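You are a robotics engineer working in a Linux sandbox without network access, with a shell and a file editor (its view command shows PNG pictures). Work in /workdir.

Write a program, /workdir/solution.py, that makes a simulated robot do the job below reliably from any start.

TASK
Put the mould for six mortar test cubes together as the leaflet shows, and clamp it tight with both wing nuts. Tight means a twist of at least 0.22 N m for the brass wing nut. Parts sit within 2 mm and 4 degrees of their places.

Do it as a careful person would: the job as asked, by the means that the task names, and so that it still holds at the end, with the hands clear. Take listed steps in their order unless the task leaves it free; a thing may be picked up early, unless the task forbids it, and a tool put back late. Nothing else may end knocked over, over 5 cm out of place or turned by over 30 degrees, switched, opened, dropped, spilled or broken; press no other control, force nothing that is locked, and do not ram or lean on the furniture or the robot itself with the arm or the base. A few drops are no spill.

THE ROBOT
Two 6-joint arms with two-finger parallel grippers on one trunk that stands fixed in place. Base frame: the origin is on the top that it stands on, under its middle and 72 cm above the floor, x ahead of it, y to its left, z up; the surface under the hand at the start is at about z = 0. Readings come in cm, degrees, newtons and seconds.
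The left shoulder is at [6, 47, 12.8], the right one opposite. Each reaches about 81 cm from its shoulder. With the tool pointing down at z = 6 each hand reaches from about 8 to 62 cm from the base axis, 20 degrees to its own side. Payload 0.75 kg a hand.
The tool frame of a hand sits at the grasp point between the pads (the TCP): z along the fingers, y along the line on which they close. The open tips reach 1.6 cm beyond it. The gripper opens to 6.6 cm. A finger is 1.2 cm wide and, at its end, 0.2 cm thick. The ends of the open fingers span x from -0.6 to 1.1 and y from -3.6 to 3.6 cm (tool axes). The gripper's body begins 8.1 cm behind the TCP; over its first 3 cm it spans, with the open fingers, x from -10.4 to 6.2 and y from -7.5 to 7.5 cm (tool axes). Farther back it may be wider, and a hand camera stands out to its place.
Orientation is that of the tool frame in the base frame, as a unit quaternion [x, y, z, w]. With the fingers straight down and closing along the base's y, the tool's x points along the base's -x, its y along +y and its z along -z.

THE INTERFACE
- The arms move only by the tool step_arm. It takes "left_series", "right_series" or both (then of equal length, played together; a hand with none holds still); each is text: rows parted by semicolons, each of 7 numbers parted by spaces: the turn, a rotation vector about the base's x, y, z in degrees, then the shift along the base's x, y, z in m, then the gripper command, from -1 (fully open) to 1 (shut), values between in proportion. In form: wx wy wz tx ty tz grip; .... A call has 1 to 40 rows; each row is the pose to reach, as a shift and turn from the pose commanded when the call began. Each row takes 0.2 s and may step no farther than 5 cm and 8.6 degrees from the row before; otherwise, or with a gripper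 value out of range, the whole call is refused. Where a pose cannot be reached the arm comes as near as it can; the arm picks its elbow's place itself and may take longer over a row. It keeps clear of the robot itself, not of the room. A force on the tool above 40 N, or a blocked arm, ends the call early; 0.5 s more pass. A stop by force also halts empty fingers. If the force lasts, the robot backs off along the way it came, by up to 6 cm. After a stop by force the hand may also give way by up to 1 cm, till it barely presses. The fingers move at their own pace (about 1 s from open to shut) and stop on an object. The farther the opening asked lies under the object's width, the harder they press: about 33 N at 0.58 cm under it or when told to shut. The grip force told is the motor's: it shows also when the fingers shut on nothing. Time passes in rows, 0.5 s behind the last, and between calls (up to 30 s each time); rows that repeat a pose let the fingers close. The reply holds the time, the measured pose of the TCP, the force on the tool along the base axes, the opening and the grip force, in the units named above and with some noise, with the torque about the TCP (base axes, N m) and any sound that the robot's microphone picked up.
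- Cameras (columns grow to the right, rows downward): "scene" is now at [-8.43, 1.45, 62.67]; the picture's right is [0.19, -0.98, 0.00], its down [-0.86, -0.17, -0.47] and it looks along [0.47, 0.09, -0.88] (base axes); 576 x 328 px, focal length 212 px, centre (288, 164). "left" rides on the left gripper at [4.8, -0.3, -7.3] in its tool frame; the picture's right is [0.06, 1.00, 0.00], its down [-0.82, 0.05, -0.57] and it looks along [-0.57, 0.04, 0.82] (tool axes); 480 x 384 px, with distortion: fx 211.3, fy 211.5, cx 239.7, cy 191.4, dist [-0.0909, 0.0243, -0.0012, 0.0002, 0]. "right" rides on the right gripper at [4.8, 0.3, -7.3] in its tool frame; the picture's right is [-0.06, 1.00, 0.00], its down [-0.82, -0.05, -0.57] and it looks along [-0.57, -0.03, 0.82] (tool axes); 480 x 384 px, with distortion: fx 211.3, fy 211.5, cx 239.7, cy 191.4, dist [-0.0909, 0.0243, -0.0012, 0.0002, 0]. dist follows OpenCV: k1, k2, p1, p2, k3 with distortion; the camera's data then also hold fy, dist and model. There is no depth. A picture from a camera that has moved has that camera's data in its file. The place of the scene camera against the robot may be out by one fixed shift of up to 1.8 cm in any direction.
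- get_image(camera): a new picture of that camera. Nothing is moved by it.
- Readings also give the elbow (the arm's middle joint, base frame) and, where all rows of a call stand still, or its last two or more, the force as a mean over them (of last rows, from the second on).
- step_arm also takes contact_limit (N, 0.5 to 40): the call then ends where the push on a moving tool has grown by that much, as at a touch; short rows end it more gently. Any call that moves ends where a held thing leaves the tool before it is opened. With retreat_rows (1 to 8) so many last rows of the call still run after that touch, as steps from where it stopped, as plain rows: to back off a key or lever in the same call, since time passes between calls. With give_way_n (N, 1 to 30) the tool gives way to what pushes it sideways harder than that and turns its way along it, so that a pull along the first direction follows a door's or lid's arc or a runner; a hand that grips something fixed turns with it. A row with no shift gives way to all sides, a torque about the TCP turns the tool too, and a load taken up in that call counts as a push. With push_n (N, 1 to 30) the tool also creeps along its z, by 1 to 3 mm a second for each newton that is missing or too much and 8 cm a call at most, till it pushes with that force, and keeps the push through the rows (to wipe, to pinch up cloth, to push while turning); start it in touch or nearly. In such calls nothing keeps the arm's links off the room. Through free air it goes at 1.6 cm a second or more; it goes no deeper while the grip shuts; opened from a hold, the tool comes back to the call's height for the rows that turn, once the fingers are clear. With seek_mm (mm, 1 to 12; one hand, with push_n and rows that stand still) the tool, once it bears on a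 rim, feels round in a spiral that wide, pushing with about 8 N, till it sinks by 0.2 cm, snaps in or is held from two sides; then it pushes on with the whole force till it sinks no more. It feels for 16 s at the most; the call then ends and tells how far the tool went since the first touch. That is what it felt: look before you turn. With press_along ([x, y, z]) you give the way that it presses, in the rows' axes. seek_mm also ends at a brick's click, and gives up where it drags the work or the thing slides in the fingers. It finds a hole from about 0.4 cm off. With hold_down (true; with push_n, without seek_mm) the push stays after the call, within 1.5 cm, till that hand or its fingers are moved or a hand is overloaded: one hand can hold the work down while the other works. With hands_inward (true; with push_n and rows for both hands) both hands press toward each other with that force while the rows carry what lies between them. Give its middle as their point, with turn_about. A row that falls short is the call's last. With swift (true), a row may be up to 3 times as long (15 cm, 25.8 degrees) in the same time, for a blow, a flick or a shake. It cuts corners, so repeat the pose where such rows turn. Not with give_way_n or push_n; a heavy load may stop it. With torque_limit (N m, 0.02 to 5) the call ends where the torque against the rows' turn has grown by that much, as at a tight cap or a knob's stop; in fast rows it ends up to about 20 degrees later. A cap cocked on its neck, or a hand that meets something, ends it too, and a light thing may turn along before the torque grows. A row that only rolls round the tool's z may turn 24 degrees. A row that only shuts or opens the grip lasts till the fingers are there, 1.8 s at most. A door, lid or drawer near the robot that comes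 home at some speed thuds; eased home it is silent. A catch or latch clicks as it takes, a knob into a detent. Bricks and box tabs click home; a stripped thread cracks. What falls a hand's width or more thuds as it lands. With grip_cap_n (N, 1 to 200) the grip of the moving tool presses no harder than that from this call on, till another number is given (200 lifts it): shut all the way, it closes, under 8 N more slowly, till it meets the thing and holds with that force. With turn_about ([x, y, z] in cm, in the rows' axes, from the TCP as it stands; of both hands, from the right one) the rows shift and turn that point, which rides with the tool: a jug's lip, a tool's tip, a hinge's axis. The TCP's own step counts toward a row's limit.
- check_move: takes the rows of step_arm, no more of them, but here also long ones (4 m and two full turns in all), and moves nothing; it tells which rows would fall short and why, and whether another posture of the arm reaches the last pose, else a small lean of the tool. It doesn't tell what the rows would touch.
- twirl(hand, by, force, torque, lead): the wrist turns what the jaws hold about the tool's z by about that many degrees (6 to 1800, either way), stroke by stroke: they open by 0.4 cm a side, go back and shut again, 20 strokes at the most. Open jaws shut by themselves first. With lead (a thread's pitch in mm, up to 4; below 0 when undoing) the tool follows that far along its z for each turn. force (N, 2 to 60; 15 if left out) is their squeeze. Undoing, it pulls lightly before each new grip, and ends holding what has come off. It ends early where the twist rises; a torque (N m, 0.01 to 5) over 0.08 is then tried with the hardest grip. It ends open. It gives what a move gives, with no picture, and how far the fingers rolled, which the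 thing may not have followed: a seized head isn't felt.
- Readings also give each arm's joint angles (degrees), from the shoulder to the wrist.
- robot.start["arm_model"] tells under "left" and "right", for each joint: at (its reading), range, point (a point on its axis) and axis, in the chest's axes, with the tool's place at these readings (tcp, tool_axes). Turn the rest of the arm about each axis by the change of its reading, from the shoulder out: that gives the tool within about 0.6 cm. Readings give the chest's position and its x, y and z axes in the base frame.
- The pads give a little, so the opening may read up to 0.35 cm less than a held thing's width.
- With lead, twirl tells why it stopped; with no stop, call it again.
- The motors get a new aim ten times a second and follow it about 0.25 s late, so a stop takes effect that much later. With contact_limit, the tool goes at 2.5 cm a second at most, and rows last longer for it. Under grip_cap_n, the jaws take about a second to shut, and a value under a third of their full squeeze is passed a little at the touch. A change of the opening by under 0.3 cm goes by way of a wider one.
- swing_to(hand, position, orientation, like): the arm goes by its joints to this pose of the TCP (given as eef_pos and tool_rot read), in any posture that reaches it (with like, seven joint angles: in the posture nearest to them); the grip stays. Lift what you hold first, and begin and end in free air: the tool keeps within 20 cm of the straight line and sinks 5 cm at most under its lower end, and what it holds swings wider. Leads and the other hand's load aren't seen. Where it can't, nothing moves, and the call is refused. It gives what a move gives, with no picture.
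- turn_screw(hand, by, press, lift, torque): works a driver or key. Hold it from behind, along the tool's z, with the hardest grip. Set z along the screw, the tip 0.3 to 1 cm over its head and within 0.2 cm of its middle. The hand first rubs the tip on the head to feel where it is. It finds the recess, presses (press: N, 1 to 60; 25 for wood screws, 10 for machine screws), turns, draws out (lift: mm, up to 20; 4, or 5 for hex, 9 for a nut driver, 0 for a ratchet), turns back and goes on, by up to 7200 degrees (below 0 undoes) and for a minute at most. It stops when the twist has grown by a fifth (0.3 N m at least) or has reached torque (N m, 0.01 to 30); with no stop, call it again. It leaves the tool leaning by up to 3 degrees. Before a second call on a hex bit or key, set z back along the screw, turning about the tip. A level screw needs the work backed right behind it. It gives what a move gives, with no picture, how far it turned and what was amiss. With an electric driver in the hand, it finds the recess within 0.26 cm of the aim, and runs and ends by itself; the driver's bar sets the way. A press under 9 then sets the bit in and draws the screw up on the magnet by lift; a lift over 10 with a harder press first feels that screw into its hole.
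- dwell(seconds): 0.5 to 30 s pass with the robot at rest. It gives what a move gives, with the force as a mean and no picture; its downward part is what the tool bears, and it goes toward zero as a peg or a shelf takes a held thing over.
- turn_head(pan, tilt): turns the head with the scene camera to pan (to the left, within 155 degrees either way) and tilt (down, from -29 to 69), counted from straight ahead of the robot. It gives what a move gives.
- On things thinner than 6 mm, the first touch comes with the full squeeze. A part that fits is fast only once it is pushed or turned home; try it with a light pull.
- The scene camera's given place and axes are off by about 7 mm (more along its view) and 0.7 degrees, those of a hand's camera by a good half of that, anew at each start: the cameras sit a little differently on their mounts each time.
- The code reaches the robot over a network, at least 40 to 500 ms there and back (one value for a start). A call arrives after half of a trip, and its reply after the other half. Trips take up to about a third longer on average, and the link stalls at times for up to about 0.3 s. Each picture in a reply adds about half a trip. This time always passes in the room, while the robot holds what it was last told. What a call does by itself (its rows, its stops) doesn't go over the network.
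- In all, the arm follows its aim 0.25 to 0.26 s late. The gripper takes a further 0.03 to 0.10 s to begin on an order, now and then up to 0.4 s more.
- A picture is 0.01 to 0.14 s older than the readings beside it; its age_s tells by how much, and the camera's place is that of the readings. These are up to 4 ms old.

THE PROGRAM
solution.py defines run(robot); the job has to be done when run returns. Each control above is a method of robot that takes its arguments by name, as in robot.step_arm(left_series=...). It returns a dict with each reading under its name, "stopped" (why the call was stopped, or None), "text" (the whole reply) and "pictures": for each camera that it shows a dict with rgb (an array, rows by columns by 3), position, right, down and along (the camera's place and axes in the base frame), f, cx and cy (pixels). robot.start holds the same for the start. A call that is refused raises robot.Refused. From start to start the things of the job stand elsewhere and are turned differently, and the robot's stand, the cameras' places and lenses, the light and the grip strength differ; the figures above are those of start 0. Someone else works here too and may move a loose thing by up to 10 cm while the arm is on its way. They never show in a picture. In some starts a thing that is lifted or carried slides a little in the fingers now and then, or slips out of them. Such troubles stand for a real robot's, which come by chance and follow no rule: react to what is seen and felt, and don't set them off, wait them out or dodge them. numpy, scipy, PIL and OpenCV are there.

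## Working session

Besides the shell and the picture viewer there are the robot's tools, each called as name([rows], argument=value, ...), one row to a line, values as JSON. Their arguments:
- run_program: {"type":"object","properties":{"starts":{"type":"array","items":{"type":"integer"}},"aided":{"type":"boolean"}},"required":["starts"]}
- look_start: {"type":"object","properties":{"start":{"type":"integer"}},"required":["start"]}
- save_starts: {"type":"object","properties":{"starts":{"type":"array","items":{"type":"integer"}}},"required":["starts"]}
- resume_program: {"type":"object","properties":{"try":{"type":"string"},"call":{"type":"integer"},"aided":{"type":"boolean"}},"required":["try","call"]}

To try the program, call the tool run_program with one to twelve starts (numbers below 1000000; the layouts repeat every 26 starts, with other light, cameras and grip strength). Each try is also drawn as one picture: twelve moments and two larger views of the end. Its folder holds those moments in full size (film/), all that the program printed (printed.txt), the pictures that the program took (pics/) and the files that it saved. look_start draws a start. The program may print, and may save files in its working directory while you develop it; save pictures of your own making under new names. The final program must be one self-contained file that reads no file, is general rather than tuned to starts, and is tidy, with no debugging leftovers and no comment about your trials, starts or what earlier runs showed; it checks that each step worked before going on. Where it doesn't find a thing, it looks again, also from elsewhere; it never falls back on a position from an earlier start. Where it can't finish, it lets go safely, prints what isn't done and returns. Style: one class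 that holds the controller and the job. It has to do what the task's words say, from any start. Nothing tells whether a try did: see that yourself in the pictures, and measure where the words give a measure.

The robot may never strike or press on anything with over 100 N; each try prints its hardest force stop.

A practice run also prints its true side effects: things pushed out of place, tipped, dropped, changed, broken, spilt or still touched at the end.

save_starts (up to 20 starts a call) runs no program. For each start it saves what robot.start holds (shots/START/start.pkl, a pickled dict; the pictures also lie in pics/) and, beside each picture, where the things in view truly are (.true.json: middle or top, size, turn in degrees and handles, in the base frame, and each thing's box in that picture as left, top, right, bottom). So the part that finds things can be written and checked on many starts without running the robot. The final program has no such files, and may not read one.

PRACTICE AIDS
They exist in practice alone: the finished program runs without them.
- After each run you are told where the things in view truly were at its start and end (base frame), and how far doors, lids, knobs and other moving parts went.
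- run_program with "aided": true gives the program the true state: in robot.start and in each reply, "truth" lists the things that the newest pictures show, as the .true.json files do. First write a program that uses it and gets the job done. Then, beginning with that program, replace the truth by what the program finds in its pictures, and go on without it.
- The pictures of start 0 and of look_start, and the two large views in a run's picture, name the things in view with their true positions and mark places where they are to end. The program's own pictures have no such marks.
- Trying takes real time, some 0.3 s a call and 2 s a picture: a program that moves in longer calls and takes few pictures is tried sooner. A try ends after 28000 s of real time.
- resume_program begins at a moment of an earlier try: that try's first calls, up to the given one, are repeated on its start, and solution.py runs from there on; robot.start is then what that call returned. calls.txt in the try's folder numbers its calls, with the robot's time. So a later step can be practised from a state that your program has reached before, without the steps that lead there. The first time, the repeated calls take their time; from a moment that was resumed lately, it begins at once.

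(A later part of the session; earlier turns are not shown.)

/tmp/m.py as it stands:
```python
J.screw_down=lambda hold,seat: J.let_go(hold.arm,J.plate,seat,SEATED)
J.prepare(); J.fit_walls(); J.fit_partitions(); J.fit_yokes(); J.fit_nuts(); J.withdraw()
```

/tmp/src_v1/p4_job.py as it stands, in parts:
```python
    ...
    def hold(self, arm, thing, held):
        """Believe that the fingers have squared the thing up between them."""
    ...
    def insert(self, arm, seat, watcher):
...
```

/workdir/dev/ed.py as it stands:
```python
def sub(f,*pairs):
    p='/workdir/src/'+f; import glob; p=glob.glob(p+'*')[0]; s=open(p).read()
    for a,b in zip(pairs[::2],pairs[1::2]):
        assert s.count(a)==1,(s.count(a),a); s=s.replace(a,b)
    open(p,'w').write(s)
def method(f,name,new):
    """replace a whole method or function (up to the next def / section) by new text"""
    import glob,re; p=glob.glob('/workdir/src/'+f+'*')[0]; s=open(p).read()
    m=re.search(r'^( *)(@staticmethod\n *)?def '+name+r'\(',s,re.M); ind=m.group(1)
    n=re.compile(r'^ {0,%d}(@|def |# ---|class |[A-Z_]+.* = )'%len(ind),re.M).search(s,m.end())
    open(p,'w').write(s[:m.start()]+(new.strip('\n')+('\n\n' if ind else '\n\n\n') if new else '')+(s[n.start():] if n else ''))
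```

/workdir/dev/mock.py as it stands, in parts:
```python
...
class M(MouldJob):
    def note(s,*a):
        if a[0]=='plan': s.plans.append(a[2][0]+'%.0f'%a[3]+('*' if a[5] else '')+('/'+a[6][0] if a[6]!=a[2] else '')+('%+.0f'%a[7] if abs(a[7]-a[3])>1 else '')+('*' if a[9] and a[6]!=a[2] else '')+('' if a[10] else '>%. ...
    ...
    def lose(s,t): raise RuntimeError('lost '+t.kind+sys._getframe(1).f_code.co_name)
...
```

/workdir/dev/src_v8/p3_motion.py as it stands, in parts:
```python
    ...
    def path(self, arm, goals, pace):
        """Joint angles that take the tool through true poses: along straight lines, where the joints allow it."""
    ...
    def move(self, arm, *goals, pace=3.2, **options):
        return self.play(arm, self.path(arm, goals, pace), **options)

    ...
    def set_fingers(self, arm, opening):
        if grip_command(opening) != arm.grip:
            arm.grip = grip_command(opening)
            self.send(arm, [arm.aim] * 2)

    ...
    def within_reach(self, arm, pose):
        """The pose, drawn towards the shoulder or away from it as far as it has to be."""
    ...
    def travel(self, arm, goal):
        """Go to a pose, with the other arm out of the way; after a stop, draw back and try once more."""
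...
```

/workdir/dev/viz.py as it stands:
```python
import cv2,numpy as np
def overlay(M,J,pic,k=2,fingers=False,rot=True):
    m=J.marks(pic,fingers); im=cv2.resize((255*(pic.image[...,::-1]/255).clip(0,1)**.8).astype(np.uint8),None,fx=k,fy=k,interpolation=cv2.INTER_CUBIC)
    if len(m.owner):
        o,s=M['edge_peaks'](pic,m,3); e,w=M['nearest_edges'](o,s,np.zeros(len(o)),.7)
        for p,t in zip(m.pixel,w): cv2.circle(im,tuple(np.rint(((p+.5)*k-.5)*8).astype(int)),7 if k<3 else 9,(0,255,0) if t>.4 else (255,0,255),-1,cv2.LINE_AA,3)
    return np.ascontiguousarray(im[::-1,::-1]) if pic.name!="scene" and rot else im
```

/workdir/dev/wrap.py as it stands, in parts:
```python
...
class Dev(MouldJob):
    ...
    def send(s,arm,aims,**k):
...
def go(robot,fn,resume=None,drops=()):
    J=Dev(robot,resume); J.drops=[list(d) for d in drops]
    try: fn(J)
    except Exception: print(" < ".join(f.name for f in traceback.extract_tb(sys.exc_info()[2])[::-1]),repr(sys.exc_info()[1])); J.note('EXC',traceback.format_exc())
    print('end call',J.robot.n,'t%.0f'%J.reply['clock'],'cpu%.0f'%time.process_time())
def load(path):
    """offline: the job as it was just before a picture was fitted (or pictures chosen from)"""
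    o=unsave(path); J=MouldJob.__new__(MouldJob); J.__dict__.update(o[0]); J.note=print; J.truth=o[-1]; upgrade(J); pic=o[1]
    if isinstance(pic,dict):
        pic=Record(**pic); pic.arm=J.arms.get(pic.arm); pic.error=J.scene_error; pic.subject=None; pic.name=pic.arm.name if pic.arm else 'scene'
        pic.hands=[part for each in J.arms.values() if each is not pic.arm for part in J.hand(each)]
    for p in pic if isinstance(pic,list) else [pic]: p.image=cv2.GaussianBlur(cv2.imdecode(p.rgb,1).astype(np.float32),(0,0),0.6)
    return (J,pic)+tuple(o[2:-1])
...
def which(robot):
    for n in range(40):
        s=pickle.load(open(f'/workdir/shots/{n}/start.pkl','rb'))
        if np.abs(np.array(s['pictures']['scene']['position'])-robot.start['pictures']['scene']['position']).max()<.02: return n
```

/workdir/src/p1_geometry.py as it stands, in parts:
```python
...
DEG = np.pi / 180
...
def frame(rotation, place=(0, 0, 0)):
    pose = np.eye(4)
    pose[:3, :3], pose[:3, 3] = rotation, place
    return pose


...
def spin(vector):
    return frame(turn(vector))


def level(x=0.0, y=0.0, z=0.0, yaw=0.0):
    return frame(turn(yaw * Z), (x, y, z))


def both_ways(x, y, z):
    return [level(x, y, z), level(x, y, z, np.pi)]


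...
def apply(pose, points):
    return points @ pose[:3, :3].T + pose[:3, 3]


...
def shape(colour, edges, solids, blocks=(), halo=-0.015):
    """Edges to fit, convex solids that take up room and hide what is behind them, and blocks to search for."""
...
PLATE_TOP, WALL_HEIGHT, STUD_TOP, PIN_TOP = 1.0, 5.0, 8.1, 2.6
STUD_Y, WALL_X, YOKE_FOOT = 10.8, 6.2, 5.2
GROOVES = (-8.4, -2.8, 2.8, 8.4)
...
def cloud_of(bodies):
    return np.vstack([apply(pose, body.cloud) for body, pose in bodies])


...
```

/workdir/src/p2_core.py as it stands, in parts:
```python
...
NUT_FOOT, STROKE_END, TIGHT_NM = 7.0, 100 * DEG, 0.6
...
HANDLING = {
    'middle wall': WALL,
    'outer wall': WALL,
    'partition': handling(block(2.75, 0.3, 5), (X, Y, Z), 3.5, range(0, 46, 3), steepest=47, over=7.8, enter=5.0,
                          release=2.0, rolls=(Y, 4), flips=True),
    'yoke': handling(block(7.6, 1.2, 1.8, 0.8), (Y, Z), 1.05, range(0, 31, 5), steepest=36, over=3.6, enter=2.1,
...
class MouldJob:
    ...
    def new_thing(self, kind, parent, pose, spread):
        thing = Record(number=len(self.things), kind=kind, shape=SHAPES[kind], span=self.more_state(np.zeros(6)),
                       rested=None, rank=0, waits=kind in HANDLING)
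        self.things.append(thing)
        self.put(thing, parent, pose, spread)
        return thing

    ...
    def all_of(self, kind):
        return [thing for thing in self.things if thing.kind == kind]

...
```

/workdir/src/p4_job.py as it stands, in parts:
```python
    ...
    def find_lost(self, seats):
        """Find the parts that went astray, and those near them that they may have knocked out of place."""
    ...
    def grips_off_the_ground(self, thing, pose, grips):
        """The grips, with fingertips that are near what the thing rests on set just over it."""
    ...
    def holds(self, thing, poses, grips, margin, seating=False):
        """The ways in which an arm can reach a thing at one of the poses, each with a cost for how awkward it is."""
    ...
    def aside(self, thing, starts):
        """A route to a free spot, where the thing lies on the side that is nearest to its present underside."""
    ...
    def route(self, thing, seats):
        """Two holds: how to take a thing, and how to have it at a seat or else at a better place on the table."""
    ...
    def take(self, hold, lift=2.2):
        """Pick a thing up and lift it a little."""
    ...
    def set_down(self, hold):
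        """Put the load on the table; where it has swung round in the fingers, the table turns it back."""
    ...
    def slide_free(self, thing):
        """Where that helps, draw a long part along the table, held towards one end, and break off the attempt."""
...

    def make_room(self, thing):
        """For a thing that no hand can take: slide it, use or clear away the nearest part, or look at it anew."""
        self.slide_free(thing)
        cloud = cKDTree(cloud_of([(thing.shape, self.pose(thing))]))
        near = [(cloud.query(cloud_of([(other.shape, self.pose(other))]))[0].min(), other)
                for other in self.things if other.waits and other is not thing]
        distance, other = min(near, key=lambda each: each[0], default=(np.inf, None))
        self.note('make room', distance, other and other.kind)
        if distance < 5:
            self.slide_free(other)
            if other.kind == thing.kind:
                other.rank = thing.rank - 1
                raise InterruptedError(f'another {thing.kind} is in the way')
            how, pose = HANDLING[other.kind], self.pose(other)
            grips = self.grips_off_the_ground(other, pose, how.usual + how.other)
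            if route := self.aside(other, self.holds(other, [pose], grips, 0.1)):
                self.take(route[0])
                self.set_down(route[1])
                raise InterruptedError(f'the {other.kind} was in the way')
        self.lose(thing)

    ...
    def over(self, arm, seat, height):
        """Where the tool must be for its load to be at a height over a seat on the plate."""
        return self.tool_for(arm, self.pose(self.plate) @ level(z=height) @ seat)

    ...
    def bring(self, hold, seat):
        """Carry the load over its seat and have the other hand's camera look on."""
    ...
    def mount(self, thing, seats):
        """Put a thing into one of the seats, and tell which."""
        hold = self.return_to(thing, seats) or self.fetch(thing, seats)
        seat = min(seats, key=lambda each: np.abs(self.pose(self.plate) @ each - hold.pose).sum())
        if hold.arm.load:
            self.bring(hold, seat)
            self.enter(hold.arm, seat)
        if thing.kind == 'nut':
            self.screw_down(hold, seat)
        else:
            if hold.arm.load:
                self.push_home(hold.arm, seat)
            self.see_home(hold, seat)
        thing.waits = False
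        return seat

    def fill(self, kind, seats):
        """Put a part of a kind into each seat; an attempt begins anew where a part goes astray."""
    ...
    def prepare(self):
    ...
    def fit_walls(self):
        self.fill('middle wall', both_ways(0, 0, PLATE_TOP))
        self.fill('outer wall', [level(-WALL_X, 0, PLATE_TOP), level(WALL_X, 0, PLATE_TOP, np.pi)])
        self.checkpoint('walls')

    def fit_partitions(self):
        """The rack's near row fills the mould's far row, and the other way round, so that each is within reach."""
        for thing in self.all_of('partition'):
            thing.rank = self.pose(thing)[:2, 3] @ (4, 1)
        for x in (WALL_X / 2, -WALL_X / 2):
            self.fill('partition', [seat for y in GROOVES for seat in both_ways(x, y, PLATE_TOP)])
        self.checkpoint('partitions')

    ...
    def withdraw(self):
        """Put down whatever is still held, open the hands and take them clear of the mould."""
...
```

```bash
cd /workdir; sleep 20; cat /tmp/p.txt; pgrep -af incell
```

```text
wedge31 ['-', '-', '5.0/-0.05/S', '5.0/0.20/S', '5.0/0.20/S', '5.0/0.20/S']
wedge-31 ['-', '-', '5.0/-0.05/S', '5.0/0.20/S', '5.0/0.20/S', '5.0/0.20/S']
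flat14 ['-', '-', '-', '5.5/0.20/S', '5.5/-0.05/S', '5.5/0.20/S']
flat0 ['-', '-', '-', '5.5/-0.05/S', '5.5/-0.05/S', '5.5/-0.05/S']
lean70 ['-', '-', '5.0/-0.05/S', '5.0/-0.05/S', '5.0/-0.05/S', '5.0/-0.05/S']
7274 timeout 280 python3 dev/incell.py p
```

```bash
cd /workdir && pkill -f incell.py; PYTHONPATH=dev python3 - <<'E'
from ed import *
method('p4','make_room','''    def clear_away(self, other, thing):
        """If a hand can take the other part, set it aside till the thing is dealt with, and break off the attempt."""
        how, pose = HANDLING[other.kind], self.pose(other)
        grips = self.grips_off_the_ground(other, pose, how.usual + how.other)
        if route := self.aside(other, self.holds(other, [pose], grips, 0.1)):
            other.waits, other.rank = True, max(other.rank, thing.rank + 0.1)
            self.take(route[0], lift=2.2 if other.parent is None else WALL_HEIGHT + 0.5)
            self.set_down(route[1])
            raise InterruptedError(f'the {other.kind} was in the way')

    def make_room(self, thing):
        """For a thing that no hand can take: slide it, use or clear away the nearest part, or look at it anew."""
        self.slide_free(thing)
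        cloud = cKDTree(cloud_of([(thing.shape, self.pose(thing))]))
        near = [(cloud.query(cloud_of([(other.shape, self.pose(other))]))[0].min(), other)
                for other in self.things if other.waits and other is not thing]
        distance, other = min(near, key=lambda each: each[0], default=(np.inf, None))
        self.note('make room', distance, other and other.kind)
        if distance < 5:
            self.slide_free(other)
            if other.kind == thing.kind:
                other.rank = thing.rank - 1
                raise InterruptedError(f'another {thing.kind} is in the way')
            self.clear_away(other, thing)
        seated = [(np.linalg.norm(apply(self.pose(other) - self.pose(thing), thing.shape.middle)[:2]), other)
                  for other in self.all_of('partition') if other.kind == thing.kind and not other.waits]
        for distance, other in sorted(seated, key=lambda each: each[0]):
            if distance < 7:
                self.clear_away(other, thing)
        self.lose(thing)
''')
sub('p4','''        """Put a thing into one of the seats, and tell which."""''','''        """Put a thing into one of the seats."""''',
'''        thing.waits = False
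        return seat
''','''        thing.waits, thing.seat = False, seat
''','''        for x in (WALL_X / 2, -WALL_X / 2):
            self.fill('partition', [seat for y in GROOVES for seat in both_ways(x, y, PLATE_TOP)])
''','''        self.fill('partition', *([seat for y in GROOVES for seat in both_ways(x, y, PLATE_TOP)]
                                 for x in (WALL_X / 2, -WALL_X / 2)))
''')
method('p4','fill','''    def fill(self, kind, *rows):
        """Put a part of a kind into each seat, row by row; an attempt begins anew where a part goes astray."""
        things = self.all_of(kind)
        for _ in range(2 * len(things) + 16):
            used = [thing.seat for thing in things if not thing.waits]
            left = [[seat for seat in row if all(np.abs(seat - each)[:3, 3].max() > 1 for each in used)] for row in rows]
            seats = next(filter(None, left), None)
            if seats is None:
                return
            with suppress(InterruptedError):
                self.find_lost(seats)
                self.mount(min((thing for thing in things if thing.waits), key=lambda thing: thing.rank), seats)
        raise RuntimeError(f'no {kind} gets into its place, after many attempts')
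''')
sub('p2','rested=None, rank=0, waits','rested=None, seat=None, rank=0, waits')
E
cat > solution.py <<'E'
import sys; sys.path.insert(0,'/workdir/dev')
from wrap import *
# start: (seated before, x, y, height of foot over plate, yaw, lean about own x)
S={1:(1,3.1,-4.2,7.8,0,0),2:(1,3.4,-3.6,7.8,4,0),3:(2,2.7,-6,7.8,5,0),4:(1,3.7,-5.5,7.8,8,0),5:(1,2.4,-3.3,7.8,-5,0),
   6:(1,3.1,-5,5.5,45,0),7:(1,3.9,-5,5.2,88,20),8:(1,2.4,-4,5.2,-88,20),9:(2,3.1,-5.6,5.5,45,0),10:(0,3.6,-9.5,7.8,10,0)}
def job(J,n):
    J.prepare(); J.fit_walls()
    if n not in S:
        y=STUD_Y*(1 if n==11 else -1)
        J.fill('yoke',both_ways(0,y,YOKE_FOOT)); J.fill('nut',both_ways(0,y,NUT_FOOT)); J.withdraw(); return
    k,x,y,z,yaw,lean=S[n]; count=[0]; bring=J.bring
    def staged(hold,seat):
        count[0]+=1
        if count[0]==k+1:
            arm=hold.arm; J.travel(arm,J.within_reach(arm,J.over(arm,level(x,y,1,yaw*DEG)@spin(lean*DEG*X)@frame(seat[:3,:3]),z)))
            J.note('INDUCED DROP'); J.set_fingers(arm,6.6); J.send(arm,[arm.aim]*3); J.move(arm,J.within_reach(arm,level(z=3)@J.pose(arm))); J.set_fingers(arm,0)
        bring(hold,seat)
    J.bring=staged
    for t in J.all_of('partition'): t.rank=J.pose(t)[:2,3]@(4,1)
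    J.fill('partition',*[both_ways(3.1,g,1) for g in GROOVES[:k+1]]); J.withdraw()
def run(robot):
    n=which(robot)
    def limited(J):
        read=J.read
        def timed(reply):
            read(reply)
            if reply['clock']>900: raise KeyError('time')
        J.read=timed; job(J,n)
    go(robot,limited)
E
python3 dev/mock.py '[0,7]' "$(cat /tmp/m.py)"; python3 - <<'E'
import json
for n in range(1,13):
    t=json.load(open(f'/workdir/shots/{n}/pics/000_scene.true.json'))['things']; print(n,[(a['centre'],a['yaw']) for a in t if 'base' in a['name']])
E
```

```text
0 | c313 | k57 | t1060 | cpu12 | l0 l0 l0 r0 r9 r24 l21 r0 r0 r15 r30 r10 r0>14,0 l0 l0 l15*>14,-0 r0
7 | c312 | k0 | t1059 | cpu7 | l0 l0 l10 r0 r0 r12 r27 r0 r0 r6 r21 r0 r0>16,0 l0 l0 l0>18,0 r0
1 [([20.7, -1.4, 4.1], -90.0)]
2 [([31.6, -0.7, 4.1], -97.0)]
3 [([26.0, -0.3, 4.1], -81.0)]
4 [([25.5, 10.5, 4.1], -99.0)]
5 [([30.4, 0.2, 4.1], -103.0)]
6 [([27.8, 9.2, 4.1], -89.0)]
7 [([31.4, -0.3, 4.1], -96.0)]
8 [([26.8, 4.1, 4.1], -96.0)]
9 [([19.5, -0.4, 4.1], -97.0)]
10 [([30.9, -0.8, 4.1], -100.0)]
11 [([29.1, 11.7, 4.1], -88.0)]
12 [([25.2, -0.4, 4.1], -86.0)]
```

```bash
cd /workdir && sed -i 's/>900/>800/' solution.py
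```

```text
(no output)
```

run_program(starts=[1,2,3,4,5,6,7,8,9,10,11,12], aided=true)

```text
start 1: the program ran to its end; ended at 806 s after 320 calls; force stops 0; side effects: none; picture: runs/040_start1/film.png
truly, at the start (base frame, cm): mould base middle [20.7, -1.4, 4.1], turned -90.0 degrees; outer mould wall middle [24.0, 27.5, 2.5], turned -90.0 degrees; outer mould wall middle [39.0, 18.4, 2.5], turned -97.0 degrees; middle mould wall middle [27.9, 32.7, 2.5], turned -89.0 degrees; mould partition middle [19.2, -18.7, 2.9], turned -90.0 degrees; mould partition middle [19.2, -22.9, 2.9], turned -90.0 degrees; mould partition middle [19.2, -27.1, 2.9], turned -90.0 degrees; mould partition middle [19.2, -31.3, 2.9], turned -90.0 degrees; mould partition middle [27.8, -18.7, 2.9], turned -90.0 degrees; mould partition middle [27.8, -22.9, 2.9], turned -90.0 degrees; mould partition middle [27.8, -27.1, 2.9], turned -90.0 degrees; mould partition middle [27.8, -31.3, 2.9], turned -90.0 degrees; mould yoke middle [21.1, -36.4, 0.9], turned -94.0 degrees; mould yoke middle [25.2, -47.5, 0.9], turned -101.0 degrees; brass wing nut middle [10.4, 20.7, 1.2], turned -127.0 degrees; brass wing nut middle [4.6, 19.2, 1.2], turned -126.0 degrees
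truly, at the end (base frame, cm): mould base middle [20.9, -0.6, 4.1], turned -88.0 degrees; outer mould wall middle [14.8, -0.9, 3.5], turned -88.0 degrees; outer mould wall middle [27.2, -0.3, 3.5], turned 92.0 degrees; middle mould wall middle [20.8, -0.6, 3.5], turned -88.0 degrees; mould partition middle [19.2, -18.7, 2.9], turned -90.0 degrees; mould partition middle [19.2, -22.9, 2.9], turned -90.0 degrees; mould partition middle [24.0, -4.6, 3.3], turned -155.0 degrees; mould partition middle [35.7, -0.3, 2.5], turned 134.0 degrees; mould partition middle [27.8, -18.7, 2.9], turned -90.0 degrees; mould partition middle [27.8, -22.9, 2.9], turned -90.0 degrees; mould partition middle [27.8, -27.1, 2.9], turned -90.0 degrees; mould partition middle [27.8, -31.3, 2.9], turned -90.0 degrees; mould yoke middle [21.1, -36.4, 0.9], turned -94.0 degrees; mould yoke middle [25.2, -47.5, 0.9], turned -101.0 degrees; brass wing nut middle [10.4, 20.7, 1.2], turned -127.0 degrees; brass wing nut middle [4.6, 19.2, 1.2], turned -126.0 degrees
drop; 203 lost part take; 242 lost part take; 282 lost part make_room; 299 lost part make_room; 313 lost part make_room; timed < send < send < play < play < move < travel < look_round < find < find_lost < fill < job < limited < go KeyError('time')
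end call 320 t806 cpu167

start 2: the program ran to its end; ended at 436 s after 245 calls; force stops 0; side effects: none; picture: runs/040_start2/film.png
truly, at the start (base frame, cm): mould base middle [31.6, -0.7, 4.1], turned -97.0 degrees; outer mould wall middle [27.0, 31.5, 2.5], turned -92.0 degrees; outer mould wall middle [42.4, 29.1, 2.5], turned -83.0 degrees; middle mould wall middle [33.1, 30.8, 2.5], turned -86.0 degrees; mould partition middle [24.2, -18.7, 2.9], turned -90.0 degrees; mould partition middle [24.2, -22.9, 2.9], turned -90.0 degrees; mould partition middle [24.2, -27.1, 2.9], turned -90.0 degrees; mould partition middle [24.2, -31.3, 2.9], turned -90.0 degrees; mould partition middle [32.8, -18.7, 2.9], turned -90.0 degrees; mould partition middle [32.8, -22.9, 2.9], turned -90.0 degrees; mould partition middle [32.8, -27.1, 2.9], turned -90.0 degrees; mould partition middle [32.8, -31.3, 2.9], turned -90.0 degrees; mould yoke middle [39.1, -37.5, 0.9], turned -89.0 degrees; mould yoke middle [35.5, -46.6, 0.9], turned -102.0 degrees; brass wing nut middle [13.6, 15.9, 1.2], turned -112.0 degrees; brass wing nut middle [19.0, 18.8, 1.2], turned -76.0 degrees
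truly, at the end (base frame, cm): mould base middle [31.6, -0.7, 4.1], turned -97.0 degrees; outer mould wall middle [25.4, 0.0, 3.5], turned -97.0 degrees; outer mould wall middle [37.7, -1.5, 3.5], turned 83.0 degrees; middle mould wall middle [31.6, -0.7, 3.5], turned -97.0 degrees; mould partition middle [24.2, -18.7, 2.9], turned -90.0 degrees; mould partition middle [24.2, -22.9, 2.9], turned -90.0 degrees; mould partition middle [34.3, -3.9, 3.5], turned -97.0 degrees; mould partition middle [33.6, -9.5, 3.5], turned -97.0 degrees; mould partition middle [32.8, -18.7, 2.9], turned -90.0 degrees; mould partition middle [32.8, -22.9, 2.9], turned -90.0 degrees; mould partition middle [32.8, -27.1, 2.9], turned -90.0 degrees; mould partition middle [32.8, -31.3, 2.9], turned -90.0 degrees; mould yoke middle [39.1, -37.5, 0.9], turned -89.0 degrees; mould yoke middle [35.5, -46.6, 0.9], turned -102.0 degrees; brass wing nut middle [13.6, 15.9, 1.2], turned -112.0 degrees; brass wing nut middle [19.0, 18.8, 1.2], turned -76.0 degrees
drop; end call 245 t436 cpu45

start 3: the program ran to its end; ended at 609 s after 302 calls; force stops 0; side effects: none; picture: runs/040_start3/film.png
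truly, at the start (base frame, cm): mould base middle [26.0, -0.3, 4.1], turned -81.0 degrees; outer mould wall middle [21.9, 30.3, 2.5], turned -92.0 degrees; outer mould wall middle [37.4, 28.4, 2.5], turned -88.0 degrees; middle mould wall middle [31.0, 33.8, 2.5], turned -107.0 degrees; mould partition middle [19.2, -18.7, 2.9], turned -90.0 degrees; mould partition middle [19.2, -22.9, 2.9], turned -90.0 degrees; mould partition middle [19.2, -27.1, 2.9], turned -90.0 degrees; mould partition middle [19.2, -31.3, 2.9], turned -90.0 degrees; mould partition middle [27.8, -18.7, 2.9], turned -90.0 degrees; mould partition middle [27.8, -22.9, 2.9], turned -90.0 degrees; mould partition middle [27.8, -27.1, 2.9], turned -90.0 degrees; mould partition middle [27.8, -31.3, 2.9], turned -90.0 degrees; mould yoke middle [20.7, -38.1, 0.9], turned -94.0 degrees; mould yoke middle [37.5, -44.0, 0.9], turned -80.0 degrees; brass wing nut middle [10.4, 8.6, 1.2], turned -56.0 degrees; brass wing nut middle [6.7, 20.5, 1.2], turned -82.0 degrees
truly, at the end (base frame, cm): mould base middle [26.0, -0.3, 4.1], turned -81.0 degrees; outer mould wall middle [20.0, -1.3, 3.5], turned -81.0 degrees; outer mould wall middle [32.2, 0.7, 3.5], turned 99.0 degrees; middle mould wall middle [26.0, -0.3, 3.5], turned -81.0 degrees; mould partition middle [19.2, -18.7, 2.9], turned -90.0 degrees; mould partition middle [28.7, 2.9, 3.5], turned -81.0 degrees; mould partition middle [29.5, -2.5, 3.5], turned -81.0 degrees; mould partition middle [30.5, -8.1, 3.5], turned -81.0 degrees; mould partition middle [27.8, -18.7, 2.9], turned -90.0 degrees; mould partition middle [27.8, -22.9, 2.9], turned -90.0 degrees; mould partition middle [27.8, -27.1, 2.9], turned -90.0 degrees; mould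 partition middle [27.8, -31.3, 2.9], turned -90.0 degrees; mould yoke middle [20.7, -38.1, 0.9], turned -94.0 degrees; mould yoke middle [37.5, -44.0, 0.9], turned -80.0 degrees; brass wing nut middle [10.4, 8.6, 1.2], turned -56.0 degrees; brass wing nut middle [6.7, 20.5, 1.2], turned -82.0 degrees
drop; end call 302 t609 cpu55

start 4: the program ran to its end; ended at 446 s after 225 calls; force stops 0; side effects: none; picture: runs/040_start4/film.png
truly, at the start (base frame, cm): mould base middle [25.5, 10.5, 4.1], turned -99.0 degrees; outer mould wall middle [41.5, 35.2, 2.5], turned -89.0 degrees; outer mould wall middle [29.2, 41.5, 2.5], turned -104.0 degrees; middle mould wall middle [45.7, 29.1, 2.5], turned -90.0 degrees; mould partition middle [24.2, -8.7, 2.9], turned -90.0 degrees; mould partition middle [24.2, -12.9, 2.9], turned -90.0 degrees; mould partition middle [24.2, -17.1, 2.9], turned -90.0 degrees; mould partition middle [24.2, -21.3, 2.9], turned -90.0 degrees; mould partition middle [32.8, -8.7, 2.9], turned -90.0 degrees; mould partition middle [32.8, -12.9, 2.9], turned -90.0 degrees; mould partition middle [32.8, -17.1, 2.9], turned -90.0 degrees; mould partition middle [32.8, -21.3, 2.9], turned -90.0 degrees; mould yoke middle [32.3, -27.2, 0.9], turned -88.0 degrees; mould yoke middle [35.0, -33.5, 0.9], turned -82.0 degrees; brass wing nut middle [12.4, 26.2, 1.2], turned -73.0 degrees; brass wing nut middle [21.0, 40.8, 1.2], turned -127.0 degrees
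truly, at the end (base frame, cm): mould base middle [25.5, 10.5, 4.1], turned -99.0 degrees; outer mould wall middle [19.4, 11.4, 3.5], turned -99.0 degrees; outer mould wall middle [31.6, 9.5, 3.5], turned 81.0 degrees; middle mould wall middle [25.5, 10.4, 3.5], turned -99.0 degrees; mould partition middle [24.2, -8.7, 2.9], turned -90.0 degrees; mould partition middle [24.2, -12.9, 2.9], turned -90.0 degrees; mould partition middle [28.1, 7.2, 3.5], turned -99.0 degrees; mould partition middle [27.2, 1.7, 3.5], turned -99.0 degrees; mould partition middle [32.8, -8.7, 2.9], turned -90.0 degrees; mould partition middle [32.8, -12.9, 2.9], turned -90.0 degrees; mould partition middle [32.8, -17.1, 2.9], turned -90.0 degrees; mould partition middle [32.8, -21.3, 2.9], turned -90.0 degrees; mould yoke middle [32.3, -27.2, 0.9], turned -88.0 degrees; mould yoke middle [35.0, -33.5, 0.9], turned -82.0 degrees; brass wing nut middle [12.4, 26.2, 1.2], turned -73.0 degrees; brass wing nut middle [21.0, 40.8, 1.2], turned -127.0 degrees
drop; end call 225 t446 cpu44

start 5: the program ran to its end; ended at 638 s after 344 calls; force stops 0; side effects: none; picture: runs/040_start5/film.png
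truly, at the start (base frame, cm): mould base middle [30.4, 0.2, 4.1], turned -103.0 degrees; outer mould wall middle [25.8, 29.6, 2.5], turned -93.0 degrees; outer mould wall middle [32.7, 29.2, 2.5], turned -89.0 degrees; middle mould wall middle [44.8, 27.6, 2.5], turned -60.0 degrees; mould partition middle [24.2, -18.7, 2.9], turned -90.0 degrees; mould partition middle [24.2, -22.9, 2.9], turned -90.0 degrees; mould partition middle [24.2, -27.1, 2.9], turned -90.0 degrees; mould partition middle [24.2, -31.3, 2.9], turned -90.0 degrees; mould partition middle [32.8, -18.7, 2.9], turned -90.0 degrees; mould partition middle [32.8, -22.9, 2.9], turned -90.0 degrees; mould partition middle [32.8, -27.1, 2.9], turned -90.0 degrees; mould partition middle [32.8, -31.3, 2.9], turned -90.0 degrees; mould yoke middle [28.0, -38.1, 0.9], turned -84.0 degrees; mould yoke middle [24.7, -45.7, 0.9], turned -113.0 degrees; brass wing nut middle [15.5, 17.0, 1.2], turned -118.0 degrees; brass wing nut middle [10.3, 21.4, 1.2], turned -99.0 degrees
truly, at the end (base frame, cm): mould base middle [30.4, 0.2, 4.1], turned -103.0 degrees; outer mould wall middle [36.5, -1.1, 3.5], turned 77.0 degrees; outer mould wall middle [24.4, 1.5, 3.5], turned -103.0 degrees; middle mould wall middle [30.4, 0.3, 3.5], turned -103.0 degrees; mould partition middle [24.2, -18.7, 2.9], turned -90.0 degrees; mould partition middle [24.2, -22.9, 2.9], turned -90.0 degrees; mould partition middle [32.8, -3.2, 3.5], turned -102.0 degrees; mould partition middle [31.7, -8.6, 3.5], turned -103.0 degrees; mould partition middle [32.8, -18.7, 2.9], turned -90.0 degrees; mould partition middle [32.8, -22.9, 2.9], turned -90.0 degrees; mould partition middle [32.8, -27.1, 2.9], turned -90.0 degrees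; mould partition middle [32.8, -31.3, 2.9], turned -90.0 degrees; mould yoke middle [28.0, -38.1, 0.9], turned -84.0 degrees; mould yoke middle [24.7, -45.7, 0.9], turned -113.0 degrees; brass wing nut middle [15.5, 17.0, 1.2], turned -118.0 degrees; brass wing nut middle [10.3, 21.4, 1.2], turned -99.0 degrees
drop; end call 344 t638 cpu56

start 6: the program ran to its end; ended at 501 s after 253 calls; force stops 0; side effects: none; picture: runs/040_start6/film.png
truly, at the start (base frame, cm): mould base middle [27.8, 9.2, 4.1], turned -89.0 degrees; outer mould wall middle [29.5, 42.0, 2.5], turned -94.0 degrees; outer mould wall middle [45.8, 38.1, 2.5], turned -95.0 degrees; middle mould wall middle [37.5, 36.9, 2.5], turned -86.0 degrees; mould partition middle [24.2, -8.7, 2.9], turned -90.0 degrees; mould partition middle [24.2, -12.9, 2.9], turned -90.0 degrees; mould partition middle [24.2, -17.1, 2.9], turned -90.0 degrees; mould partition middle [24.2, -21.3, 2.9], turned -90.0 degrees; mould partition middle [32.8, -8.7, 2.9], turned -90.0 degrees; mould partition middle [32.8, -12.9, 2.9], turned -90.0 degrees; mould partition middle [32.8, -17.1, 2.9], turned -90.0 degrees; mould partition middle [32.8, -21.3, 2.9], turned -90.0 degrees; mould yoke middle [36.7, -27.5, 0.9], turned -94.0 degrees; mould yoke middle [41.6, -33.9, 0.9], turned -98.0 degrees; brass wing nut middle [23.9, 30.5, 1.2], turned -84.0 degrees; brass wing nut middle [11.8, 26.0, 1.2], turned -95.0 degrees
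truly, at the end (base frame, cm): mould base middle [27.8, 9.2, 4.1], turned -89.0 degrees; outer mould wall middle [34.0, 9.3, 3.5], turned 91.0 degrees; outer mould wall middle [21.6, 9.1, 3.5], turned -89.0 degrees; middle mould wall middle [27.8, 9.3, 3.5], turned -89.0 degrees; mould partition middle [24.2, -8.7, 2.9], turned -90.0 degrees; mould partition middle [24.2, -12.9, 2.9], turned -90.0 degrees; mould partition middle [30.9, 6.5, 3.5], turned 91.0 degrees; mould partition middle [31.0, 0.9, 3.5], turned -90.0 degrees; mould partition middle [32.8, -8.7, 2.9], turned -90.0 degrees; mould partition middle [32.8, -12.9, 2.9], turned -90.0 degrees; mould partition middle [32.8, -17.1, 2.9], turned -90.0 degrees; mould partition middle [32.8, -21.3, 2.9], turned -90.0 degrees; mould yoke middle [36.7, -27.5, 0.9], turned -94.0 degrees; mould yoke middle [41.6, -33.9, 0.9], turned -98.0 degrees; brass wing nut middle [23.9, 30.5, 1.2], turned -84.0 degrees; brass wing nut middle [11.8, 26.0, 1.2], turned -95.0 degrees
drop; end call 253 t501 cpu50

start 7: the program ran to its end; ended at 774 s after 348 calls; force stops 0; side effects: none; picture: runs/040_start7/film.png
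truly, at the start (base frame, cm): mould base middle [31.4, -0.3, 4.1], turned -96.0 degrees; outer mould wall middle [28.9, 30.4, 2.5], turned -87.0 degrees; outer mould wall middle [41.6, 29.7, 2.5], turned -86.0 degrees; middle mould wall middle [49.3, 27.7, 2.5], turned -78.0 degrees; mould partition middle [24.2, -18.7, 2.9], turned -90.0 degrees; mould partition middle [24.2, -22.9, 2.9], turned -90.0 degrees; mould partition middle [24.2, -27.1, 2.9], turned -90.0 degrees; mould partition middle [24.2, -31.3, 2.9], turned -90.0 degrees; mould partition middle [32.8, -18.7, 2.9], turned -90.0 degrees; mould partition middle [32.8, -22.9, 2.9], turned -90.0 degrees; mould partition middle [32.8, -27.1, 2.9], turned -90.0 degrees; mould partition middle [32.8, -31.3, 2.9], turned -90.0 degrees; mould yoke middle [32.3, -38.1, 0.9], turned -91.0 degrees; mould yoke middle [37.9, -44.0, 0.9], turned -90.0 degrees; brass wing nut middle [18.4, 14.6, 1.2], turned -113.0 degrees; brass wing nut middle [14.7, 20.6, 1.2], turned -52.0 degrees
truly, at the end (base frame, cm): mould base middle [31.4, -0.3, 4.1], turned -96.0 degrees; outer mould wall middle [25.3, 0.4, 3.5], turned -96.0 degrees; outer mould wall middle [37.6, -1.0, 3.5], turned 84.0 degrees; middle mould wall middle [31.4, -0.4, 3.5], turned -97.0 degrees; mould partition middle [24.2, -18.7, 2.9], turned -90.0 degrees; mould partition middle [24.2, -22.9, 2.9], turned -90.0 degrees; mould partition middle [33.6, -9.0, 3.5], turned -96.0 degrees; mould partition middle [34.1, -3.5, 3.5], turned 84.0 degrees; mould partition middle [32.8, -18.7, 2.9], turned -90.0 degrees; mould partition middle [32.8, -22.9, 2.9], turned -90.0 degrees; mould partition middle [32.8, -27.1, 2.9], turned -90.0 degrees; mould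 partition middle [32.8, -31.3, 2.9], turned -90.0 degrees; mould yoke middle [32.3, -38.1, 0.9], turned -91.0 degrees; mould yoke middle [37.9, -44.0, 0.9], turned -90.0 degrees; brass wing nut middle [18.4, 14.6, 1.2], turned -113.0 degrees; brass wing nut middle [14.7, 20.6, 1.2], turned -52.0 degrees
drop; 218 lost part make_room; end call 348 t774 cpu89

start 8: the program ran to its end; ended at 597 s after 344 calls; force stops 0; side effects: none; picture: runs/040_start8/film.png
truly, at the start (base frame, cm): mould base middle [26.8, 4.1, 4.1], turned -96.0 degrees; outer mould wall middle [22.8, 34.9, 2.5], turned -92.0 degrees; outer mould wall middle [27.1, 34.9, 2.5], turned -95.0 degrees; middle mould wall middle [34.3, 31.9, 2.5], turned -104.0 degrees; mould partition middle [19.2, -13.7, 2.9], turned -90.0 degrees; mould partition middle [19.2, -17.9, 2.9], turned -90.0 degrees; mould partition middle [19.2, -22.1, 2.9], turned -90.0 degrees; mould partition middle [19.2, -26.3, 2.9], turned -90.0 degrees; mould partition middle [27.8, -13.7, 2.9], turned -90.0 degrees; mould partition middle [27.8, -17.9, 2.9], turned -90.0 degrees; mould partition middle [27.8, -22.1, 2.9], turned -90.0 degrees; mould partition middle [27.8, -26.3, 2.9], turned -90.0 degrees; mould yoke middle [29.0, -32.2, 0.9], turned -89.0 degrees; mould yoke middle [24.0, -38.4, 0.9], turned -99.0 degrees; brass wing nut middle [13.6, 16.5, 1.2], turned -67.0 degrees; brass wing nut middle [7.2, 27.2, 1.2], turned -87.0 degrees
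truly, at the end (base frame, cm): mould base middle [26.8, 4.1, 4.1], turned -96.0 degrees; outer mould wall middle [32.9, 3.4, 3.5], turned 84.0 degrees; outer mould wall middle [20.7, 4.8, 3.5], turned -96.0 degrees; middle mould wall middle [26.8, 4.0, 3.5], turned -96.0 degrees; mould partition middle [19.2, -13.7, 2.9], turned -90.0 degrees; mould partition middle [19.2, -17.9, 2.9], turned -90.0 degrees; mould partition middle [29.0, -4.7, 3.5], turned 84.0 degrees; mould partition middle [29.6, 0.9, 3.5], turned -96.0 degrees; mould partition middle [27.8, -13.7, 2.9], turned -90.0 degrees; mould partition middle [27.8, -17.9, 2.9], turned -90.0 degrees; mould partition middle [27.8, -22.1, 2.9], turned -90.0 degrees; mould partition middle [27.8, -26.3, 2.9], turned -90.0 degrees; mould yoke middle [29.0, -32.2, 0.9], turned -89.0 degrees; mould yoke middle [24.0, -38.4, 0.9], turned -99.0 degrees; brass wing nut middle [13.6, 16.5, 1.2], turned -67.0 degrees; brass wing nut middle [7.2, 27.2, 1.2], turned -87.0 degrees
drop; end call 344 t597 cpu66

start 9: the program ran to its end; ended at 485 s after 271 calls; force stops 0; side effects: none; picture: runs/040_start9/film.png
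truly, at the start (base frame, cm): mould base middle [19.5, -0.4, 4.1], turned -97.0 degrees; outer mould wall middle [22.2, 33.1, 2.5], turned -90.0 degrees; outer mould wall middle [41.6, 23.2, 2.5], turned -114.0 degrees; middle mould wall middle [26.3, 32.3, 2.5], turned -95.0 degrees; mould partition middle [19.2, -18.7, 2.9], turned -90.0 degrees; mould partition middle [19.2, -22.9, 2.9], turned -90.0 degrees; mould partition middle [19.2, -27.1, 2.9], turned -90.0 degrees; mould partition middle [19.2, -31.3, 2.9], turned -90.0 degrees; mould partition middle [27.8, -18.7, 2.9], turned -90.0 degrees; mould partition middle [27.8, -22.9, 2.9], turned -90.0 degrees; mould partition middle [27.8, -27.1, 2.9], turned -90.0 degrees; mould partition middle [27.8, -31.3, 2.9], turned -90.0 degrees; mould yoke middle [29.3, -36.2, 0.9], turned -91.0 degrees; mould yoke middle [21.9, -47.6, 0.9], turned -75.0 degrees; brass wing nut middle [12.2, 17.9, 1.2], turned -73.0 degrees; brass wing nut middle [12.0, 27.5, 1.2], turned -121.0 degrees
truly, at the end (base frame, cm): mould base middle [19.5, -0.4, 4.1], turned -97.0 degrees; outer mould wall middle [13.4, 0.3, 3.5], turned -97.0 degrees; outer mould wall middle [25.7, -1.1, 3.5], turned 83.0 degrees; middle mould wall middle [19.5, -0.4, 3.5], turned -97.0 degrees; mould partition middle [19.2, -18.7, 2.9], turned -90.0 degrees; mould partition middle [22.9, 2.1, 3.5], turned -98.0 degrees; mould partition middle [22.3, -3.6, 3.5], turned -97.0 degrees; mould partition middle [21.6, -9.1, 3.5], turned -97.0 degrees; mould partition middle [27.8, -18.7, 2.9], turned -90.0 degrees; mould partition middle [27.8, -22.9, 2.9], turned -90.0 degrees; mould partition middle [27.8, -27.1, 2.9], turned -90.0 degrees; mould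 partition middle [27.8, -31.3, 2.9], turned -90.0 degrees; mould yoke middle [29.3, -36.2, 0.9], turned -91.0 degrees; mould yoke middle [21.9, -47.6, 0.9], turned -75.0 degrees; brass wing nut middle [12.2, 17.9, 1.2], turned -73.0 degrees; brass wing nut middle [12.0, 27.5, 1.2], turned -121.0 degrees
drop; end call 271 t485 cpu62

start 10: the program ran to its end; ended at 471 s after 250 calls; force stops 0; side effects: none; picture: runs/040_start10/film.png
truly, at the start (base frame, cm): mould base middle [30.9, -0.8, 4.1], turned -100.0 degrees; outer mould wall middle [27.4, 33.9, 2.5], turned -82.0 degrees; outer mould wall middle [33.8, 27.5, 2.5], turned -86.0 degrees; middle mould wall middle [46.0, 28.0, 2.5], turned -80.0 degrees; mould partition middle [24.2, -18.7, 2.9], turned -90.0 degrees; mould partition middle [24.2, -22.9, 2.9], turned -90.0 degrees; mould partition middle [24.2, -27.1, 2.9], turned -90.0 degrees; mould partition middle [24.2, -31.3, 2.9], turned -90.0 degrees; mould partition middle [32.8, -18.7, 2.9], turned -90.0 degrees; mould partition middle [32.8, -22.9, 2.9], turned -90.0 degrees; mould partition middle [32.8, -27.1, 2.9], turned -90.0 degrees; mould partition middle [32.8, -31.3, 2.9], turned -90.0 degrees; mould yoke middle [28.5, -37.4, 0.9], turned -100.0 degrees; mould yoke middle [29.6, -48.1, 0.9], turned -99.0 degrees; brass wing nut middle [16.0, 22.0, 1.2], turned -116.0 degrees; brass wing nut middle [16.1, 15.5, 1.2], turned -85.0 degrees
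truly, at the end (base frame, cm): mould base middle [30.9, -0.8, 4.1], turned -100.0 degrees; outer mould wall middle [37.0, -2.0, 3.5], turned 80.0 degrees; outer mould wall middle [24.8, 0.2, 3.5], turned -100.0 degrees; middle mould wall middle [30.9, -0.8, 3.5], turned -100.0 degrees; mould partition middle [24.2, -18.7, 2.9], turned -90.0 degrees; mould partition middle [24.2, -22.9, 2.9], turned -90.0 degrees; mould partition middle [24.2, -27.1, 2.9], turned -90.0 degrees; mould partition middle [32.4, -9.6, 3.5], turned -101.0 degrees; mould partition middle [32.8, -18.7, 2.9], turned -90.0 degrees; mould partition middle [32.8, -22.9, 2.9], turned -90.0 degrees; mould partition middle [32.8, -27.1, 2.9], turned -90.0 degrees; mould partition middle [32.8, -31.3, 2.9], turned -90.0 degrees; mould yoke middle [28.5, -37.4, 0.9], turned -100.0 degrees; mould yoke middle [29.6, -48.1, 0.9], turned -99.0 degrees; brass wing nut middle [16.0, 22.0, 1.2], turned -116.0 degrees; brass wing nut middle [16.1, 15.5, 1.2], turned -85.0 degrees
drop; end call 250 t471 cpu55

start 11: the program ran to its end; ended at 601 s after 335 calls; force stops 0; side effects: none; picture: runs/040_start11/film.png
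truly, at the start (base frame, cm): mould base middle [29.1, 11.7, 4.1], turned -88.0 degrees; outer mould wall middle [27.5, 39.5, 2.5], turned -96.0 degrees; outer mould wall middle [32.7, 39.4, 2.5], turned -92.0 degrees; middle mould wall middle [50.6, 34.8, 2.5], turned -96.0 degrees; mould partition middle [24.2, -8.7, 2.9], turned -90.0 degrees; mould partition middle [24.2, -12.9, 2.9], turned -90.0 degrees; mould partition middle [24.2, -17.1, 2.9], turned -90.0 degrees; mould partition middle [24.2, -21.3, 2.9], turned -90.0 degrees; mould partition middle [32.8, -8.7, 2.9], turned -90.0 degrees; mould partition middle [32.8, -12.9, 2.9], turned -90.0 degrees; mould partition middle [32.8, -17.1, 2.9], turned -90.0 degrees; mould partition middle [32.8, -21.3, 2.9], turned -90.0 degrees; mould yoke middle [23.4, -28.0, 0.9], turned -85.0 degrees; mould yoke middle [27.2, -37.0, 0.9], turned -94.0 degrees; brass wing nut middle [17.8, 28.1, 1.2], turned -91.0 degrees; brass wing nut middle [20.4, 33.9, 1.2], turned -108.0 degrees
truly, at the end (base frame, cm): mould base middle [29.0, 11.8, 4.1], turned -88.0 degrees; outer mould wall middle [35.2, 12.0, 3.5], turned 92.0 degrees; outer mould wall middle [22.8, 11.6, 3.5], turned -88.0 degrees; middle mould wall middle [29.0, 11.8, 3.5], turned -88.0 degrees; mould partition middle [24.2, -8.7, 2.9], turned -90.0 degrees; mould partition middle [24.2, -12.9, 2.9], turned -90.0 degrees; mould partition middle [24.2, -17.1, 2.9], turned -90.0 degrees; mould partition middle [24.2, -21.3, 2.9], turned -90.0 degrees; mould partition middle [32.8, -8.7, 2.9], turned -90.0 degrees; mould partition middle [32.8, -12.9, 2.9], turned -90.0 degrees; mould partition middle [32.8, -17.1, 2.9], turned -90.0 degrees; mould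 partition middle [32.8, -21.3, 2.9], turned -90.0 degrees; mould yoke middle [23.4, -28.0, 0.9], turned -85.0 degrees; mould yoke middle [28.6, 22.6, 6.1], turned 92.0 degrees; brass wing nut middle [28.6, 22.5, 8.1], turned 141.0 degrees; brass wing nut middle [20.4, 33.9, 1.2], turned -108.0 degrees
end call 335 t601 cpu32

start 12: the program ran to its end; ended at 801 s after 375 calls; force stops 0; side effects: mould nut is still touched; picture: runs/040_start12/film.png
truly, at the start (base frame, cm): mould base middle [25.2, -0.4, 4.1], turned -86.0 degrees; outer mould wall middle [12.9, 22.5, 2.5], turned -87.0 degrees; outer mould wall middle [26.8, 29.7, 2.5], turned -93.0 degrees; middle mould wall middle [35.8, 24.9, 2.5], turned -82.0 degrees; mould partition middle [19.2, -18.7, 2.9], turned -90.0 degrees; mould partition middle [19.2, -22.9, 2.9], turned -90.0 degrees; mould partition middle [19.2, -27.1, 2.9], turned -90.0 degrees; mould partition middle [19.2, -31.3, 2.9], turned -90.0 degrees; mould partition middle [27.8, -18.7, 2.9], turned -90.0 degrees; mould partition middle [27.8, -22.9, 2.9], turned -90.0 degrees; mould partition middle [27.8, -27.1, 2.9], turned -90.0 degrees; mould partition middle [27.8, -31.3, 2.9], turned -90.0 degrees; mould yoke middle [33.6, -37.3, 0.9], turned -85.0 degrees; mould yoke middle [31.7, -47.1, 0.9], turned -67.0 degrees; brass wing nut middle [9.1, 8.6, 1.2], turned -94.0 degrees; brass wing nut middle [20.9, 21.3, 1.2], turned -60.0 degrees
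truly, at the end (base frame, cm): mould base middle [25.2, -0.4, 4.1], turned -86.0 degrees; outer mould wall middle [19.0, -0.8, 3.5], turned -86.0 degrees; outer mould wall middle [31.3, -0.1, 3.5], turned 94.0 degrees; middle mould wall middle [25.2, -0.4, 3.5], turned -86.0 degrees; mould partition middle [19.2, -18.7, 2.9], turned -90.0 degrees; mould partition middle [19.2, -22.9, 2.9], turned -90.0 degrees; mould partition middle [19.2, -27.1, 2.9], turned -90.0 degrees; mould partition middle [19.2, -31.3, 2.9], turned -90.0 degrees; mould partition middle [27.8, -18.7, 2.9], turned -90.0 degrees; mould partition middle [27.8, -22.9, 2.9], turned -90.0 degrees; mould partition middle [27.8, -27.1, 2.9], turned -90.0 degrees; mould partition middle [27.8, -31.3, 2.9], turned -90.0 degrees; mould yoke middle [25.9, -11.2, 6.1], turned -86.0 degrees; mould yoke middle [31.7, -47.1, 0.9], turned -67.0 degrees; brass wing nut middle [9.1, 8.6, 1.2], turned -94.0 degrees; brass wing nut middle [25.9, -11.2, 8.1], turned 164.0 degrees
drop; 199 lost nut take; timed < send < send < roll < tighten < screw_down < mount < fill < job < limited < go KeyError('time')
end call 375 t801 cpu56
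```

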